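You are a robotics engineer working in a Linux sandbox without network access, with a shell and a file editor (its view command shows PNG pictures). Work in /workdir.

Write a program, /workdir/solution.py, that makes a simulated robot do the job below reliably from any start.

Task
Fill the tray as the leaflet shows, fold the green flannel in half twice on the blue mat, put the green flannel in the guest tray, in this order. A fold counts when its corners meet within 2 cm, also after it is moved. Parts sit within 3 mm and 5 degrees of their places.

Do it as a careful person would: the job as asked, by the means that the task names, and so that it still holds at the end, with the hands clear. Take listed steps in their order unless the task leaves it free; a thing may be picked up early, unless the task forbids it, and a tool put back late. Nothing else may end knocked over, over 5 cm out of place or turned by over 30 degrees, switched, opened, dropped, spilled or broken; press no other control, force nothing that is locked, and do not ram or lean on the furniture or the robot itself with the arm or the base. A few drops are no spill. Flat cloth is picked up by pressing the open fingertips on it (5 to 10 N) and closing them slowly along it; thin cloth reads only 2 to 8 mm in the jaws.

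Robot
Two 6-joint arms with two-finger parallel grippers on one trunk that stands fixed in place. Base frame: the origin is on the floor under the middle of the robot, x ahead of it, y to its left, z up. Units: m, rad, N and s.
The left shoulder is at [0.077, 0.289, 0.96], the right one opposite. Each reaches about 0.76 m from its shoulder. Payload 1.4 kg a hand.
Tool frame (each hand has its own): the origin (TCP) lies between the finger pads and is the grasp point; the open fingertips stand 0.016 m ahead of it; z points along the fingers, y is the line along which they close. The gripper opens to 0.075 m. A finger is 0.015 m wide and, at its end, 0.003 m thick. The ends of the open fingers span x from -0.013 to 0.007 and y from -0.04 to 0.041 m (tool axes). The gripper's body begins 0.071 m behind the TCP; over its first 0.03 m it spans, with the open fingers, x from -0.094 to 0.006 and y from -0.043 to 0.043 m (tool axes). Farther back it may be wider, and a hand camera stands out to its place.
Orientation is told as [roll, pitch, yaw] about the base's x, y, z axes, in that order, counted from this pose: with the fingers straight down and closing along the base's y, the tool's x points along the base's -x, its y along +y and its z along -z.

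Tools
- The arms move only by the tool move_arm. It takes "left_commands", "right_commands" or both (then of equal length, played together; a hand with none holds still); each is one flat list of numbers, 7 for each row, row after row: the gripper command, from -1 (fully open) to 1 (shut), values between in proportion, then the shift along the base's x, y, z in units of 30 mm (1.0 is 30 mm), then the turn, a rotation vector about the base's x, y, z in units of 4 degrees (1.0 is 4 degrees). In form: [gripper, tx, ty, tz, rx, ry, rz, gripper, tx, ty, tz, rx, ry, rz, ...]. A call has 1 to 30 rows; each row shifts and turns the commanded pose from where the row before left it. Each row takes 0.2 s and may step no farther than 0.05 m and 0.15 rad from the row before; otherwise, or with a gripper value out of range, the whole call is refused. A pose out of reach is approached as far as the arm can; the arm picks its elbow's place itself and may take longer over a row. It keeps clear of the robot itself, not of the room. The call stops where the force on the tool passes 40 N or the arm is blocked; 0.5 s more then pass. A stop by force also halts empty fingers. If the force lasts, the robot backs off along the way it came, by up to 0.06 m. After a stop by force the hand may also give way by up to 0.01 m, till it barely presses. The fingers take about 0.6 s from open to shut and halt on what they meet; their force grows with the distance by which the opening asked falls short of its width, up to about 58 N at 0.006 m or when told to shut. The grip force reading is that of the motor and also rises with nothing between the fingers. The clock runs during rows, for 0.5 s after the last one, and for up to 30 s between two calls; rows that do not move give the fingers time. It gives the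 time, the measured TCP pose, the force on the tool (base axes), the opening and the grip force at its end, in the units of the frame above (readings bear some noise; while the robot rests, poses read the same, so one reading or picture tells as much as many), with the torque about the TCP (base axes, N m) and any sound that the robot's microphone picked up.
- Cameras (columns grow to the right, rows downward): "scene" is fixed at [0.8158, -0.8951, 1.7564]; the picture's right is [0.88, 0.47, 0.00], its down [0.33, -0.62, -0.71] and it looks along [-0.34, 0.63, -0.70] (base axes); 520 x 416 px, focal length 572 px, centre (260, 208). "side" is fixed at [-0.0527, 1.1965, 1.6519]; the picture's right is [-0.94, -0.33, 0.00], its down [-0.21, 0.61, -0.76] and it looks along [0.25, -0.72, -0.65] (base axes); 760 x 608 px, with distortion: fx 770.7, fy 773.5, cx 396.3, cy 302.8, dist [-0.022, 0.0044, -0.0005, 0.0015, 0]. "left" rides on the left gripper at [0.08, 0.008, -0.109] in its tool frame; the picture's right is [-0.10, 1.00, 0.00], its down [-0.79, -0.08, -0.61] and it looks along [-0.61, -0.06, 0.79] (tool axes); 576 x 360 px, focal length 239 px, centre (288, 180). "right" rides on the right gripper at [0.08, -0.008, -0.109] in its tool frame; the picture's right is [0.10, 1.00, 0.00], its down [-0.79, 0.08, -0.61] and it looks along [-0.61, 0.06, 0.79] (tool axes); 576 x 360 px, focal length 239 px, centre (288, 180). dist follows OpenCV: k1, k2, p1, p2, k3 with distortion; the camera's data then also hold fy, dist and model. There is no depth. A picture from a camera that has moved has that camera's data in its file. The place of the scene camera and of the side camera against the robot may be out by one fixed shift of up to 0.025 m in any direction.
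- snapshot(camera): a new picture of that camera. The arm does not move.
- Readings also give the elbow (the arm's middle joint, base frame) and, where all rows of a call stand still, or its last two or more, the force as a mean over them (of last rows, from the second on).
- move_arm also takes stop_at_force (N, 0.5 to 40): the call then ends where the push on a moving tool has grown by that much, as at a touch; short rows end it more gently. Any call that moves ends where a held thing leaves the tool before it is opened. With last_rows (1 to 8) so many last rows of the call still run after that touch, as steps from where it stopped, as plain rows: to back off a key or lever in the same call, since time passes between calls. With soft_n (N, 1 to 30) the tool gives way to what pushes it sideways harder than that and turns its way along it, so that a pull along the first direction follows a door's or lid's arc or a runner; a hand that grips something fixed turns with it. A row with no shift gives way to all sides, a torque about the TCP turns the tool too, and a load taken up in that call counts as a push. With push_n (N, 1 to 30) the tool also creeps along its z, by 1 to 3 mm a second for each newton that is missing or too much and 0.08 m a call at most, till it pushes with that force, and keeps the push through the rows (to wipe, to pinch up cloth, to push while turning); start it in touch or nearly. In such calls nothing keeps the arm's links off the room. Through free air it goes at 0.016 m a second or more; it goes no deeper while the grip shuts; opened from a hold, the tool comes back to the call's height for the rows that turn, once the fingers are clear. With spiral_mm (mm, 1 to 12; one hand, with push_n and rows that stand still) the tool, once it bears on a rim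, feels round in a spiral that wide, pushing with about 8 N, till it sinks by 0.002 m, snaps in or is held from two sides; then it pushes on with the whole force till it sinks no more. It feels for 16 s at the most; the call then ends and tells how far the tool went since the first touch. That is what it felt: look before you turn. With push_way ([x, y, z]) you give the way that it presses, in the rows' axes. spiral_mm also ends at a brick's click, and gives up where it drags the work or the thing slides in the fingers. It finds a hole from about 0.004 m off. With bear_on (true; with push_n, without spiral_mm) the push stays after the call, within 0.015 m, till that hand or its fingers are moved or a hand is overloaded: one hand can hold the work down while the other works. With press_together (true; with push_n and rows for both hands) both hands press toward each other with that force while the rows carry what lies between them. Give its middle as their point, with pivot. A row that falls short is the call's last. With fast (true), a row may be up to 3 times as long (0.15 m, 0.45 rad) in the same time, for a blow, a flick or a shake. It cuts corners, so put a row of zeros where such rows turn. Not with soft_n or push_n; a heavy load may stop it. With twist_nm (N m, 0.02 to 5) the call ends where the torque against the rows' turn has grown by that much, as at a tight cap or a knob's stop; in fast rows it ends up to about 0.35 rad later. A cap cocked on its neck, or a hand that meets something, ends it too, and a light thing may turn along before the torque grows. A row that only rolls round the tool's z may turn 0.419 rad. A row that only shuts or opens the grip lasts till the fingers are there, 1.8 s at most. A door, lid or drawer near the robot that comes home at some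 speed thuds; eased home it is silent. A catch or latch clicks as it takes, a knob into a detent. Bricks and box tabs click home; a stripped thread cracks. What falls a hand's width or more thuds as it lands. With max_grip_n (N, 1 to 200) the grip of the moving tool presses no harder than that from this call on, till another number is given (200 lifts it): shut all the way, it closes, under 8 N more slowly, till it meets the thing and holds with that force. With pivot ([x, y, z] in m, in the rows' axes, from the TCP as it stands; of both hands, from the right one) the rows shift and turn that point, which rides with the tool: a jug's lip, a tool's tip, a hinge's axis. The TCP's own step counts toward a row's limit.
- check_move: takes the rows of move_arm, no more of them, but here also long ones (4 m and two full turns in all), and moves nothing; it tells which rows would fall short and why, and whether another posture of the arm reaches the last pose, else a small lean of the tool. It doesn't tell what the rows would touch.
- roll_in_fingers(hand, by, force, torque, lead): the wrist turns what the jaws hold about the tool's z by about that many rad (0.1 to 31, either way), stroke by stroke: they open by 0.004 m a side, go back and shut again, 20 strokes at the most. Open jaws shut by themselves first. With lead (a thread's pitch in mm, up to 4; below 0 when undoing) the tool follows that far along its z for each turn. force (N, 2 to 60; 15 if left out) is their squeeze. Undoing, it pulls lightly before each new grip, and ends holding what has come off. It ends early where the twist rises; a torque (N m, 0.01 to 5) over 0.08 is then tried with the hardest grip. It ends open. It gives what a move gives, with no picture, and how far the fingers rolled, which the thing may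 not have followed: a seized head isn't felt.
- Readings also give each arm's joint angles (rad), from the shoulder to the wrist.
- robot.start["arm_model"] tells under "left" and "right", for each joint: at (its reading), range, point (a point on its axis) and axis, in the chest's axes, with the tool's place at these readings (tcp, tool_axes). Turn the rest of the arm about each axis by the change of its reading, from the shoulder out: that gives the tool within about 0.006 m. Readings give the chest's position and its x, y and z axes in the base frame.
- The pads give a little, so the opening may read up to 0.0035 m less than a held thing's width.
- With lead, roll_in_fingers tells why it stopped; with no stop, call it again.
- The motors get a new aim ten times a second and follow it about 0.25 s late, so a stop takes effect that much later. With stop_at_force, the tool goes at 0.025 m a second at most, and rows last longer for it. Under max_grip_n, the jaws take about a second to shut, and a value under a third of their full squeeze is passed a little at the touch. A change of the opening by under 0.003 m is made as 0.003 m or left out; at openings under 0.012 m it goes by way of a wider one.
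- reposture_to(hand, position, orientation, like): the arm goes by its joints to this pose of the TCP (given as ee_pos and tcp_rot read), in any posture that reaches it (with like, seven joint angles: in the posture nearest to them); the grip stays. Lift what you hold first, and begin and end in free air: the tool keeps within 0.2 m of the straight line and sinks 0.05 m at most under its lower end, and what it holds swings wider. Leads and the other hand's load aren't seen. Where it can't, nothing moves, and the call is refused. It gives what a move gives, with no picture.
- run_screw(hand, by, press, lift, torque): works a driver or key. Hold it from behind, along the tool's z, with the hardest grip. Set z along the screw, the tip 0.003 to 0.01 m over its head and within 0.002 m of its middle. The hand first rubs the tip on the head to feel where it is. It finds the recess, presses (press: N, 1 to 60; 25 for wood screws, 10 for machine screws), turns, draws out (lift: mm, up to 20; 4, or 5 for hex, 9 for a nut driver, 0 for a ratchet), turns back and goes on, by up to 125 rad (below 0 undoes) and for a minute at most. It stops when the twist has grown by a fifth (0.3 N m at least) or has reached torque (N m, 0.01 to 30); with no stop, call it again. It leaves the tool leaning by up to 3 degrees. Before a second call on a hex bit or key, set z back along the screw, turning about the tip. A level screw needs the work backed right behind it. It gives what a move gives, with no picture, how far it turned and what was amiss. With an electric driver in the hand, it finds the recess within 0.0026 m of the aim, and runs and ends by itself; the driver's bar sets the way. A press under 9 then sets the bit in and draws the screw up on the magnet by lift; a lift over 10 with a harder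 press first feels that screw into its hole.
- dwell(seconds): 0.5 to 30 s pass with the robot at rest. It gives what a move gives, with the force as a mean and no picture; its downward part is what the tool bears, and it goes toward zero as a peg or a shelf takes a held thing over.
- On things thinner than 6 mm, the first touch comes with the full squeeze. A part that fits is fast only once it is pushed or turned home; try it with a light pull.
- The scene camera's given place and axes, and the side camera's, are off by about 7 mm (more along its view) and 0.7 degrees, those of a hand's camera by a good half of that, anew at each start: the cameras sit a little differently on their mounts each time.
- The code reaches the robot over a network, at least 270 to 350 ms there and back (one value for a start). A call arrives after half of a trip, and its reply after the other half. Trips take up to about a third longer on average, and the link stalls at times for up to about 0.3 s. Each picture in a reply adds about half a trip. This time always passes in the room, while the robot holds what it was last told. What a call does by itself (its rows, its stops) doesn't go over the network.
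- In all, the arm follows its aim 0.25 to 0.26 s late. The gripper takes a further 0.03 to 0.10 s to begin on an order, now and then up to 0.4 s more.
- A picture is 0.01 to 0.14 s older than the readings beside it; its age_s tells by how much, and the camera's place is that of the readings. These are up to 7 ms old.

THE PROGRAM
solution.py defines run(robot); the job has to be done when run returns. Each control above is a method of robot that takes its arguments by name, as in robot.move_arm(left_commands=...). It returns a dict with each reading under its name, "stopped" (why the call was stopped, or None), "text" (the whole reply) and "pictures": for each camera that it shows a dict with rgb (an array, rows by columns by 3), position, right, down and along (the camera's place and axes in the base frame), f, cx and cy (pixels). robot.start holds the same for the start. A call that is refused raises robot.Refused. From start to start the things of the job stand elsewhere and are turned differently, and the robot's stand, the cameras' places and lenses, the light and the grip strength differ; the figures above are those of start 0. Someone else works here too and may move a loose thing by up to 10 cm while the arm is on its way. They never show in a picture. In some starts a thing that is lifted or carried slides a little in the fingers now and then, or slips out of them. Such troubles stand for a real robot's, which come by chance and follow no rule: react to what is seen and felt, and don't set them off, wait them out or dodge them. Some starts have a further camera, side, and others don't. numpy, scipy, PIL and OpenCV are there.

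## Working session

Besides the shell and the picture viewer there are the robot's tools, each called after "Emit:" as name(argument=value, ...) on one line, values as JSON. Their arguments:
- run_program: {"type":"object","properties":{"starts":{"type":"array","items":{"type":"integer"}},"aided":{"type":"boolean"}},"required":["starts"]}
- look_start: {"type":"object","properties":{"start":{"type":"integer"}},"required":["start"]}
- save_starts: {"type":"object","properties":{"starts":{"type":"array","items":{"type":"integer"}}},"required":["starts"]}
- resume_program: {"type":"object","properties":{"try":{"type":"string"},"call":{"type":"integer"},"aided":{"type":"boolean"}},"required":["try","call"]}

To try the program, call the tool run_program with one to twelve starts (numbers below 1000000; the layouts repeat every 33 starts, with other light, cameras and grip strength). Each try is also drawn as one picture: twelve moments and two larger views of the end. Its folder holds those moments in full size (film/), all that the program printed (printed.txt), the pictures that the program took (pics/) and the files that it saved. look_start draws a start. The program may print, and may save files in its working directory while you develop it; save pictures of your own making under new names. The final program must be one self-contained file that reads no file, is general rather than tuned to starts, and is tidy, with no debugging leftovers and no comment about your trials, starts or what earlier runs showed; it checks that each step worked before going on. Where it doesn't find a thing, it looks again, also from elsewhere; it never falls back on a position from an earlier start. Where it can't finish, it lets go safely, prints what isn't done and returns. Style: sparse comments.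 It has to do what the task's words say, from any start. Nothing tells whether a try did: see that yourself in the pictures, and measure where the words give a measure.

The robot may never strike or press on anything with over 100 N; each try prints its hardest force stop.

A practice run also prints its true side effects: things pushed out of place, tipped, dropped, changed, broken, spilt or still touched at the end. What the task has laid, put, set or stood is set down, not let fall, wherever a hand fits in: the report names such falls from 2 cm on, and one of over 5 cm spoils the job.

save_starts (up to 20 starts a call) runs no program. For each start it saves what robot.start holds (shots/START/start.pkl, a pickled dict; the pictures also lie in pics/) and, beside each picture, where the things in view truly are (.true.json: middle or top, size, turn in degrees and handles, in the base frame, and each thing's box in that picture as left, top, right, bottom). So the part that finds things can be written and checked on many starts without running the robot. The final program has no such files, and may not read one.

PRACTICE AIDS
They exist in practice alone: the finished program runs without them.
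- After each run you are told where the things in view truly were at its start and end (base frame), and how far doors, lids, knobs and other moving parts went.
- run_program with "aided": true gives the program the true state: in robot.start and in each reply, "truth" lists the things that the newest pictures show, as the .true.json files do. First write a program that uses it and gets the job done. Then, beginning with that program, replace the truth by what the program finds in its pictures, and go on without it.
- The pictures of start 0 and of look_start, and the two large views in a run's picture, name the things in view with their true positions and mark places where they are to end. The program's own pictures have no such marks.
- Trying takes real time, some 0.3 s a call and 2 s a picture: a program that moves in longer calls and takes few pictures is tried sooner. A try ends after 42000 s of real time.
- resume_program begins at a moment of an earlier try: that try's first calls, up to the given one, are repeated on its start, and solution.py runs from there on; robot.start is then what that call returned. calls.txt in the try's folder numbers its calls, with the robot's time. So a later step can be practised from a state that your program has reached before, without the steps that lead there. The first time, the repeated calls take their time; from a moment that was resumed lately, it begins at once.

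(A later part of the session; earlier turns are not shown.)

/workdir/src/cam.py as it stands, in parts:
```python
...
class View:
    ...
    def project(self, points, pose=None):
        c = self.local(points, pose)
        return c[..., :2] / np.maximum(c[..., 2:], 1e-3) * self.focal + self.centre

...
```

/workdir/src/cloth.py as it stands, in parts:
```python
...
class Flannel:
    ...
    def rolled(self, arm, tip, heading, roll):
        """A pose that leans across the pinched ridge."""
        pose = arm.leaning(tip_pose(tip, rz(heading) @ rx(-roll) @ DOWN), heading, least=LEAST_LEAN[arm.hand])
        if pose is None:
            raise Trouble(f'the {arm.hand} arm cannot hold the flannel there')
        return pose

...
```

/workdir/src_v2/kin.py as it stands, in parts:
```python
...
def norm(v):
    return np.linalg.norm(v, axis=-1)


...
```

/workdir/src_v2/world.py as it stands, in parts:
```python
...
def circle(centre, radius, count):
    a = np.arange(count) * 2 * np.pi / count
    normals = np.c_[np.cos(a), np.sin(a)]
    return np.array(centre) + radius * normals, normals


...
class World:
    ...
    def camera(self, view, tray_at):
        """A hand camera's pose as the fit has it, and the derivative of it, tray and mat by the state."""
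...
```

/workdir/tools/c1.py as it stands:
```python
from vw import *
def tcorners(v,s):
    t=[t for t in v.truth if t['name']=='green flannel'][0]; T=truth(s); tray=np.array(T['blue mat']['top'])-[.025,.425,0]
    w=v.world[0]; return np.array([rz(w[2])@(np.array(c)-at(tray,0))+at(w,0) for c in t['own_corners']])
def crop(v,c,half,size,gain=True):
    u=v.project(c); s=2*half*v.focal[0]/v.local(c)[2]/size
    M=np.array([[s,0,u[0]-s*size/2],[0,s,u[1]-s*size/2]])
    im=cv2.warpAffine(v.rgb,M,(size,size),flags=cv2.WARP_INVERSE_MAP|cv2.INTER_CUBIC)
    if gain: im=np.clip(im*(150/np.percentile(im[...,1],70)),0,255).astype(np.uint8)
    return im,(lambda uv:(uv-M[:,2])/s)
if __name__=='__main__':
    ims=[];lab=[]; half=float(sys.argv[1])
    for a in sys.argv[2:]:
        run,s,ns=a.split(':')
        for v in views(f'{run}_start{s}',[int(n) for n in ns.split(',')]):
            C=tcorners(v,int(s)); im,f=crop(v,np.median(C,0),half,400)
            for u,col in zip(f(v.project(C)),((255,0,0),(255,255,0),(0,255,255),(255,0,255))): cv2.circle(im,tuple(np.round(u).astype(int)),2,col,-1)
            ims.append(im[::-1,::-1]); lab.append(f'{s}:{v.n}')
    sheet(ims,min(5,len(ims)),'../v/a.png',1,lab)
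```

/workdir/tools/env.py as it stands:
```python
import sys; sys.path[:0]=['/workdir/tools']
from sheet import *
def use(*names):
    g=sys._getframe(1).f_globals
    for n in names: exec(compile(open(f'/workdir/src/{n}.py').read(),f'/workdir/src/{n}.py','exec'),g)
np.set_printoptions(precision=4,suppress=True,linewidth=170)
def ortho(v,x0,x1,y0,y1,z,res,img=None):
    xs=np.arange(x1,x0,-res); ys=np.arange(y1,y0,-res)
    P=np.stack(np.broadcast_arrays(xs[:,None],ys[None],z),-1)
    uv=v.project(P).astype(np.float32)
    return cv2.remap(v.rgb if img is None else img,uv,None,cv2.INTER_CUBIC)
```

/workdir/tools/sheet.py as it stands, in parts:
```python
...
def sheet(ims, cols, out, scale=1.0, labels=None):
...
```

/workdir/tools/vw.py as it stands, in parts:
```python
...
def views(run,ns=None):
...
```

```bash
cd /workdir; for s in 0 4 6 9 10 11 18 31; do grep -A2 -E "\] CARRY" runs/039_start$s/say.txt | grep -v '^--' | sed -E 's/quad.*//; s/^\[[0-9]+ [0-9]+s\]//' | paste - - - | sed "s/^/s$s /" | tr -s ' \t' | cut -c1-220; done
```

```text
s0 CARRY 0 edge 75 plain 	 ((8,1),(-4,-5),(-6,-14)) z(3,8,33,27) max 21 	 ((10,-8),(-3,-7),(-4,-19)) z(3,7,16,6) max 19 
s0 CARRY 1 edge 48 plain 	 ((10,-8),(-3,-7),(-4,-19)) z(3,7,16,6) max 19 	 ((3,-9),(-10,-4),(-11,-16)) z(3,6,13,3) max 19 
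s0 CARRY 2 edge 75 rolled 	 ((3,-9),(-10,-4),(-11,-16)) z(3,6,13,3) max 19 	 ((-12,-9),(-12,7),(-20,0)) z(11,14,31,12) max 20 
s0 CARRY 0 corner 0 plain 	 ((21,-10),(2,0),(-2,4)) z(3,11,24,12) max 27 	 ((25,-13),(1,-6),(3,-2)) z(3,12,23,16) max 28 
s0 CARRY 1 edge 48 rolled 	 ((25,-13),(1,-6),(3,-2)) z(3,12,23,16) max 28 	 ((26,-26),(-5,-1),(-1,-4)) z(2,10,13,9) max 40 
s0 CARRY 2 edge 22 rolled 	 ((26,-26),(-5,-1),(-1,-4)) z(2,10,13,9) max 40 	 ((-24,-22),(7,18),(4,6)) z(32,23,41,38) max 51 
s6 CARRY 0 corner 0 plain 	 ((15,-16),(8,-26),(15,-18)) z(3,3,48,36) max 27 	 ((-17,-15),(5,-21),(5,-12)) z(3,3,49,39) max 23 
s6 CARRY 1 edge 75 plain 	 ((-17,-15),(5,-21),(5,-12)) z(3,3,49,39) max 23 	 ((-11,-20),(9,-44),(11,-38)) z(3,3,47,39) max 45 
s9 CARRY 0 edge 48 rolled 	 ((13,-4),(26,-6),(-5,-16)) z(7,9,38,28) max 33 	 ((3,-14),(31,-17),(-2,-26)) z(3,6,22,11) max 35 
s11 CARRY 0 edge 22 plain 	 ((7,-4),(-4,-9),(-12,-11)) z(3,8,16,6) max 20 	 ((8,-8),(-2,-9),(-7,-10)) z(3,11,19,9) max 15 
s11 CARRY 1 edge 48 plain 	 ((8,-8),(-2,-9),(-7,-10)) z(3,11,19,9) max 15 	 ((10,-8),(1,-10),(-2,-14)) z(3,10,19,10) max 14 
s11 CARRY 2 edge 48 plain 	 ((10,-8),(1,-10),(-2,-14)) z(3,10,19,10) max 14 	 ((-7,-16),(-10,-8),(-14,-3)) z(16,16,25,15) max 17 
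s18 CARRY 0 edge 48 rolled 	 ((4,-1),(-2,2),(-5,3)) z(3,9,22,14) max 10 	 ((-1,-10),(-17,9),(-14,2)) z(3,8,12,7) max 25 
s18 CARRY 1 corner 0 plain 	 ((-1,-10),(-17,9),(-14,2)) z(3,8,12,7) max 25 	 ((5,-11),(-17,8),(-12,2)) z(4,11,15,8) max 29 
s18 CARRY 2 edge 75 rolled 	 ((5,-11),(-17,8),(-12,2)) z(4,11,15,8) max 29 	 ((-60,66),(-25,80),(-34,80)) z(11,15,28,11) max 89 
s31 CARRY 0 corner 0 plain 	 ((-4,-4),(-8,-9),(-16,-8)) z(3,7,17,10) max 18 	 ((-10,-142),(-21,-140),(-22,-145)) z(12,3,12,3) max 147 
```

```bash
cd /workdir; for s in 0 4 9 11 18 31; do echo s$s $(grep -E "peek F1" runs/039_start$s/say.txt | head -6 | sed -E 's/^\[[0-9]+ [0-9]+s\] peek//' | tr '\n' '|') $(grep "F1 laid" runs/039_start$s/say.txt | head -1| cut -c1-12); done; cd tools; python vw.py 039_start11 100 112; python - <<'E'
from vw import *
ims=[];lab=[]
for s,n in ((0,95),(4,151),(9,137),(11,108),(18,105),(31,101)):
    for v in views(f'039_start{s}',[n-1,n]):
        ims.append(cv2.resize(np.clip(v.rgb*(200/np.percentile(v.rgb[...,1],95)),0,255).astype(np.uint8)[40:300,130:450],None,fx=1.35,fy=1.35,interpolation=cv2.INTER_CUBIC)); lab.append(f'{s}:{v.n}{v.camera[0]}')
sheet(ims,4,'../v/a.png',1,lab)
E
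```

```text
s0 F1_2 102 104| F1_2 112| F1_2 120| F1_0 122 124| F1_0 133| F1_0 142| [95 244s] F1
s4 F1_2 154 156| F1_0 158| F1_0 167| F1_0 176| [151 430s] F
s9 F1_2 144 146| F1_2 154| F1_2 162| F1_0 164 166| F1_0 175| F1_0 184| [137 398s] F
s11 F1_2 111 113| F1_0 115 117| F1_0 126| F1_0 135| [108 324s] F
s18 F1_2 112 114| F1_2 123| F1_2 132| F1_0 134 136| F1_0 145| F1_0 154| [105 289s] F
s31 F1_2 108 110| F1_2 118| F1_2 127| F1_0 129 131| [101 272s] F
[100, 101, 103, 107, 108, 111]
```

```bash
cd /workdir/tools; python - <<'E'
from c1 import *
ims=[];lab=[]
for s,ns in ((0,(102,104,122,124)),(4,(154,156,158)),(9,(144,146,164,166)),(11,(111,113,115,117)),(18,(112,114,134,136)),(31,(110,129,131))):
    for v in views(f'039_start{s}',ns):
        C=tcorners(v,s); u=v.project(C); k=norm(u-[288,110]).argmin(); near=C[norm(C-C[k])<.06]
        im,f=crop(v,near.mean(0),.065,300)
        for u,col in zip(f(v.project(C)),((255,0,0),(255,255,0),(0,255,255),(255,0,255))): cv2.circle(im,tuple(np.round(u).astype(int)),2,col,-1)
        ims.append(im[::-1,::-1]); lab.append(f'{s}:{v.n}')
sheet(ims,6,'../v/a.png',1,lab)
E
```

```text
(no output)
```

View /workdir/v/a.png

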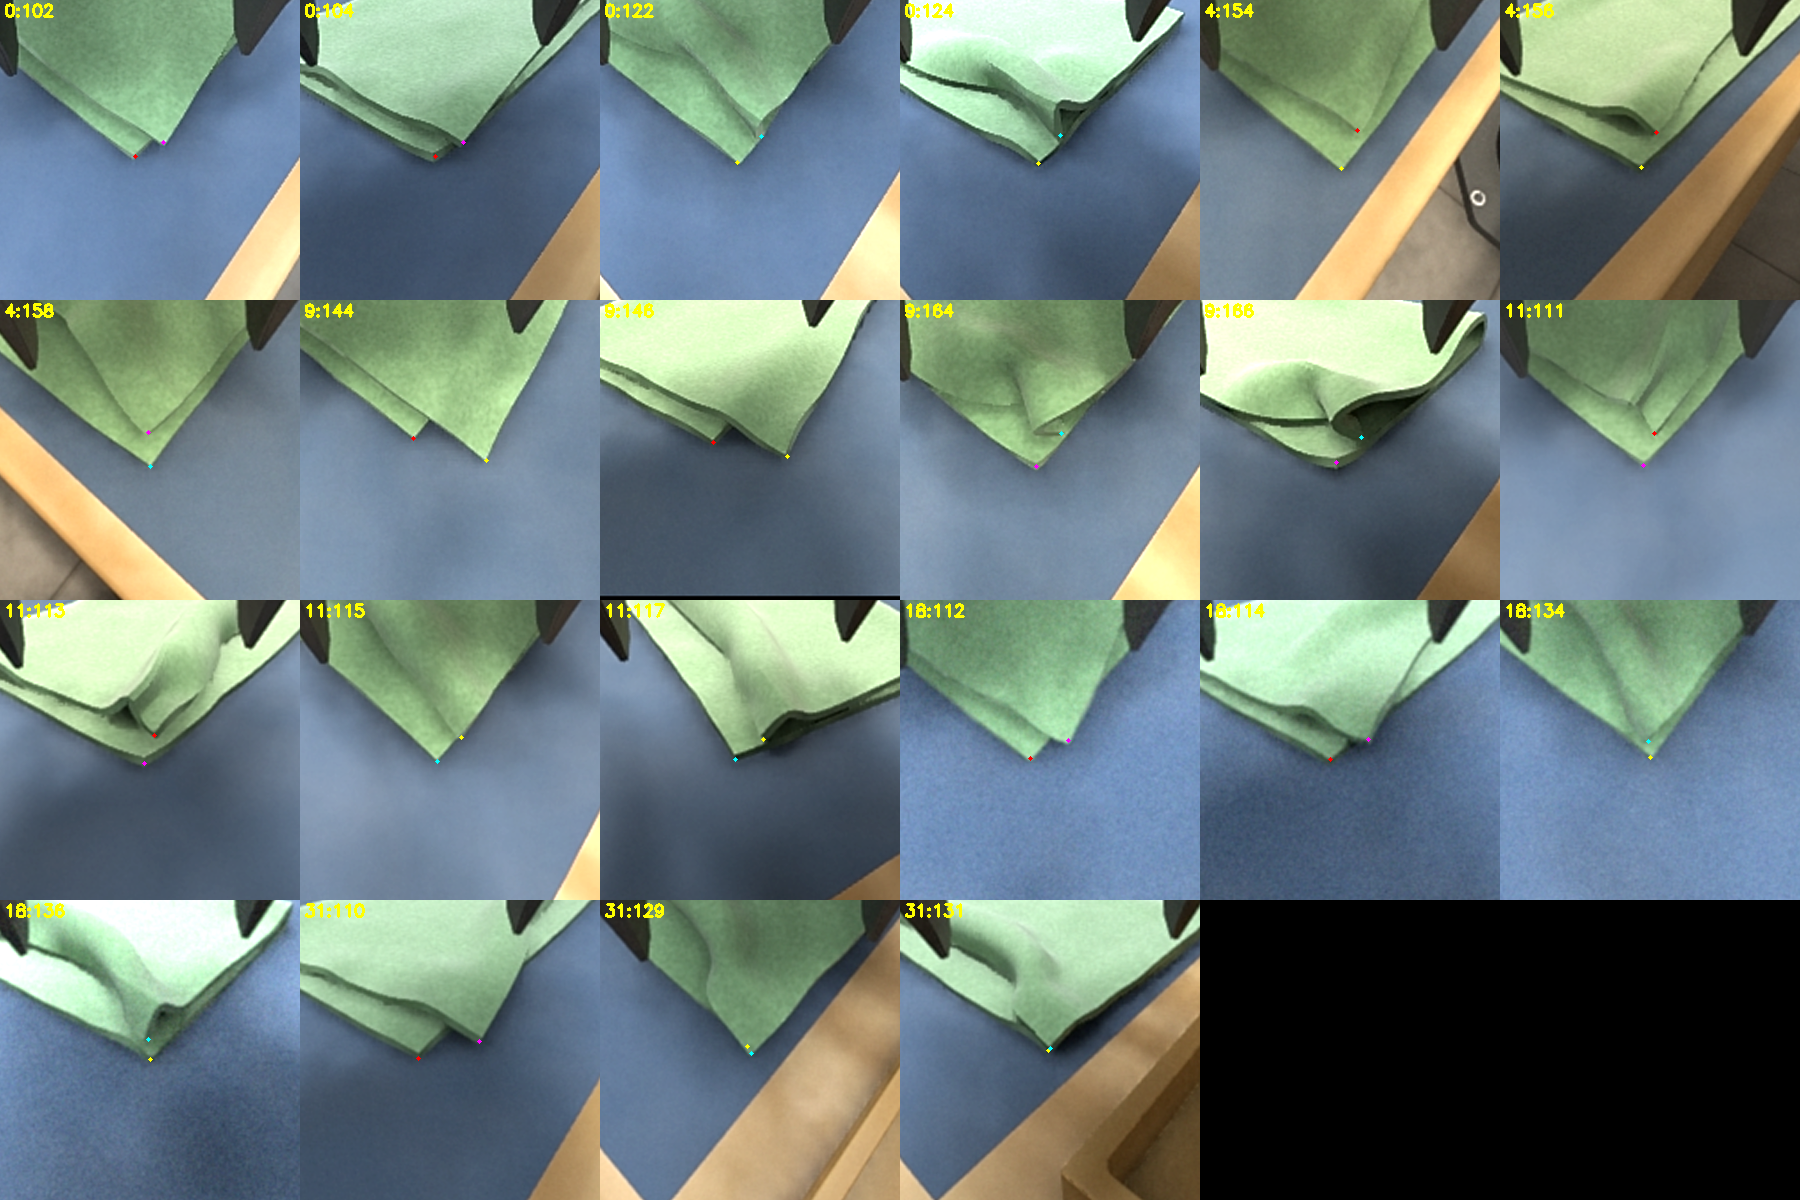

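```bash
cd /workdir
for s in 0 6 9 11 18 31; do grep -A2 -E "\] CARRY" runs/039_start$s/say.txt | grep -v '^--' | sed -E 's/^\[[0-9]+ [0-9]+s\]//; s/\(\(.* max/max/' | paste - - - | sed "s/^/s$s /" | tr -s ' \t' | cut -c1-160; done; for s in 0 11; do grep -E "hanging|packet taken" runs/039_start$s/say.txt | head -6 | cut -c1-150; done; cat tools/mock.py; sed -n 1,60p src/world.py | grep -E "^[A-Z_, ]+ =" 
```

```text
s0 CARRY 0 edge 75 plain 	 max 21 	 max 19 quad ((-108,-79),(52,-79),(62,82),(-97,95))
s0 CARRY 1 edge 48 plain 	 max 19 	 max 19 quad ((-104,-75),(55,-85),(81,75),(-81,93))
s0 CARRY 2 edge 75 rolled 	 max 19 	 max 20 quad ((-75,-54),(90,-56),(83,106),(-83,105))
s0 CARRY 0 corner 0 plain 	 max 27 	 max 28 quad ((-97,-92),(62,-106),(84,57),(-84,66))
s0 CARRY 1 edge 48 rolled 	 max 28 	 max 40 quad ((-180,-81),(-12,-119),(22,41),(-143,77))
s0 CARRY 2 edge 22 rolled 	 max 40 	 max 51 quad ((-110,-54),(51,-86),(86,82),(-62,127))
s6 CARRY 0 corner 0 plain 	 max 27 	 max 23 quad ((-89,-90),(52,-92),(48,85),(-95,72))
s6 CARRY 1 edge 75 plain 	 max 23 	 max 45 quad ((-105,-69),(40,-94),(59,83),(-79,93))
s9 CARRY 0 edge 48 rolled 	 max 33 	 max 35 quad ((-183,-91),(-10,-103),(6,55),(-157,76))
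s11 CARRY 0 edge 22 plain 	 max 20 	 max 15 quad ((-94,-66),(60,-106),(116,47),(-47,75))
s11 CARRY 1 edge 48 plain 	 max 15 	 max 14 quad ((-114,-75),(45,-96),(77,65),(-85,71))
s11 CARRY 2 edge 48 plain 	 max 14 	 max 17 quad ((-87,-60),(75,-75),(68,94),(-84,97))
s18 CARRY 0 edge 48 rolled 	 max 10 	 max 25 quad ((-122,-75),(49,-97),(78,60),(-82,88))
s18 CARRY 1 corner 0 plain 	 max 25 	 max 29 quad ((-96,-97),(73,-92),(80,72),(-80,73))
s18 CARRY 2 edge 75 rolled 	 max 29 	 max 89 quad ((-89,-39),(75,-79),(106,64),(-71,121))
s31 CARRY 0 corner 0 plain 	 max 18 	 max 147 quad ((-112,-90),(63,-102),(63,71),(-41,129))
[174 411s] packet taken w 10.7
[177 416s] hanging ((-5,-57,56),(-35,-40,17),(-26,-48,30),(-28,-60,48)) n 177
[194 448s] packet taken w 11.2
[197 454s] hanging ((-10,-29,42),(-8,-16,-3),(-14,-28,8),(-24,-34,22)) n 197
[214 486s] packet taken w 11.0
[217 494s] hanging ((-55,19,20),(-33,37,-2),(-52,28,-4),(-61,31,7)) n 217
[165 453s] packet taken w 10.6
[168 458s] hanging ((-5,-15,20),(-2,-6,23),(-5,0,-1),(-2,-11,47)) n 168
[185 496s] packet taken w 12.2
[188 502s] hanging ((-8,-39,58),(-7,-38,39),(-21,-22,8),(4,-37,57)) n 188
[205 535s] packet taken w 11.8
[208 543s] hanging ((-38,-3,54),(-40,1,32),(-15,20,10),(-35,-19,53)) n 208
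"""kinematic stand-in for the robot, to catch errors and reach problems offline"""
import sys, os, pickle, types, numpy as np
os.makedirs('/tmp/mock', exist_ok=True); os.chdir('/tmp/mock')
if os.path.exists('say.txt'): os.remove('say.txt')
S = types.ModuleType('sol'); sys.modules['sol'] = S
exec(compile(open('/workdir/solution.py').read(), '/workdir/solution.py', 'exec'), S.__dict__)
from scipy.spatial.transform import Rotation as Rot
class Fake:
    class Refused(Exception): pass
    def __init__(s):
        s.pose = {h: S.PARKED[h] for h in S.SIDE}; s.open = {h: .075 for h in S.SIDE}; s.t = 0; s.trace = []
        s.start = pickle.load(open('/workdir/shots/0/start.pkl', 'rb')); s.start.update(s.reply())
    def reply(s):
        r = dict(t=s.t, stopped=None, text='')
        for h, (p, R) in s.pose.items():
            q = S.ik(h, (p, R)); assert q is not None, 'out of reach'
            r.update({h + '_joint angles': np.insert(q, 2, 0), h + '_ee_pos': p, h + '_tcp_rot': Rot.from_matrix(R @ S.DOWN).as_euler('xyz'),
                      h + '_opening': s.open[h], h + '_contact_force': [0, 0, 0]})
        return r
    def move_arm(s, left_commands=None, right_commands=None, **kw):
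        n = len(left_commands or right_commands) // 7
        for k in range(n):
            for h, c in (('left', left_commands), ('right', right_commands)):
                if c:
                    row = np.array(c[7 * k:7 * k + 7]); assert abs(row[0]) <= 1, row
                    s.pose[h] = S.nudged(s.pose[h], row[1:] * np.repeat([.03, np.radians(4)], 3)); s.open[h] = max(.075 * (1 - row[0]) / 2, .004)
            s.trace.append((dict(s.pose), dict(s.open)))
        s.t += .2 * n + .9
        return s.reply()
    def reposture_to(s, hand, position, orientation): return s.reply()
    def dwell(s, seconds): s.t += seconds; return s.reply()
def make(tray_xy):
    robot = Fake(); rig = S.Rig(robot)
    rig.world = S.World(np.r_[tray_xy, 0], np.r_[np.add(tray_xy, [.025, .425]), 0])
    rig.picture = lambda c: None
    rig.look = lambda arm: types.SimpleNamespace(n=0)
    for a in rig.arms.values(): a.unsure = False
    return robot, rig
LAYOUTS = [(.455, 0), (.455, .1), (.505, .05), (.355, .05), (.355, -.1), (.505, -.1), (.405, .1)]
TRAY_HALF, TRAY_HIGH = np.array([0.165, 0.108]), 0.028
BAY, BAY_HALF, BAY_FLOOR = np.array([-0.057, 0.0]), 0.1, 0.008
HOLES = [((0.139, 0.078), 0.016), ((0.139, 0.026), 0.016), ((0.139, -0.026), 0.016), ((0.139, -0.078), 0.013)]
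POT_SEAT, DISH_SEAT = (0.081, -0.056), (0.081, 0.048)
POT_FLOOR, DISH_FLOOR, HOLE_FLOOR, TUBE_FLOOR = 0.0147, 0.0205, 0.008, 0.012
MAT_HALF = np.array([0.21, 0.28])
MAT_HUES = np.array([0.158, -0.174])
RIM, FOOT, HOLE, HEM = range(4)
EDGES = table_edges()
EDGE_KIND = EDGES[:, 6].astype(int)
ON_MAT = EDGE_KIND == HEM
```

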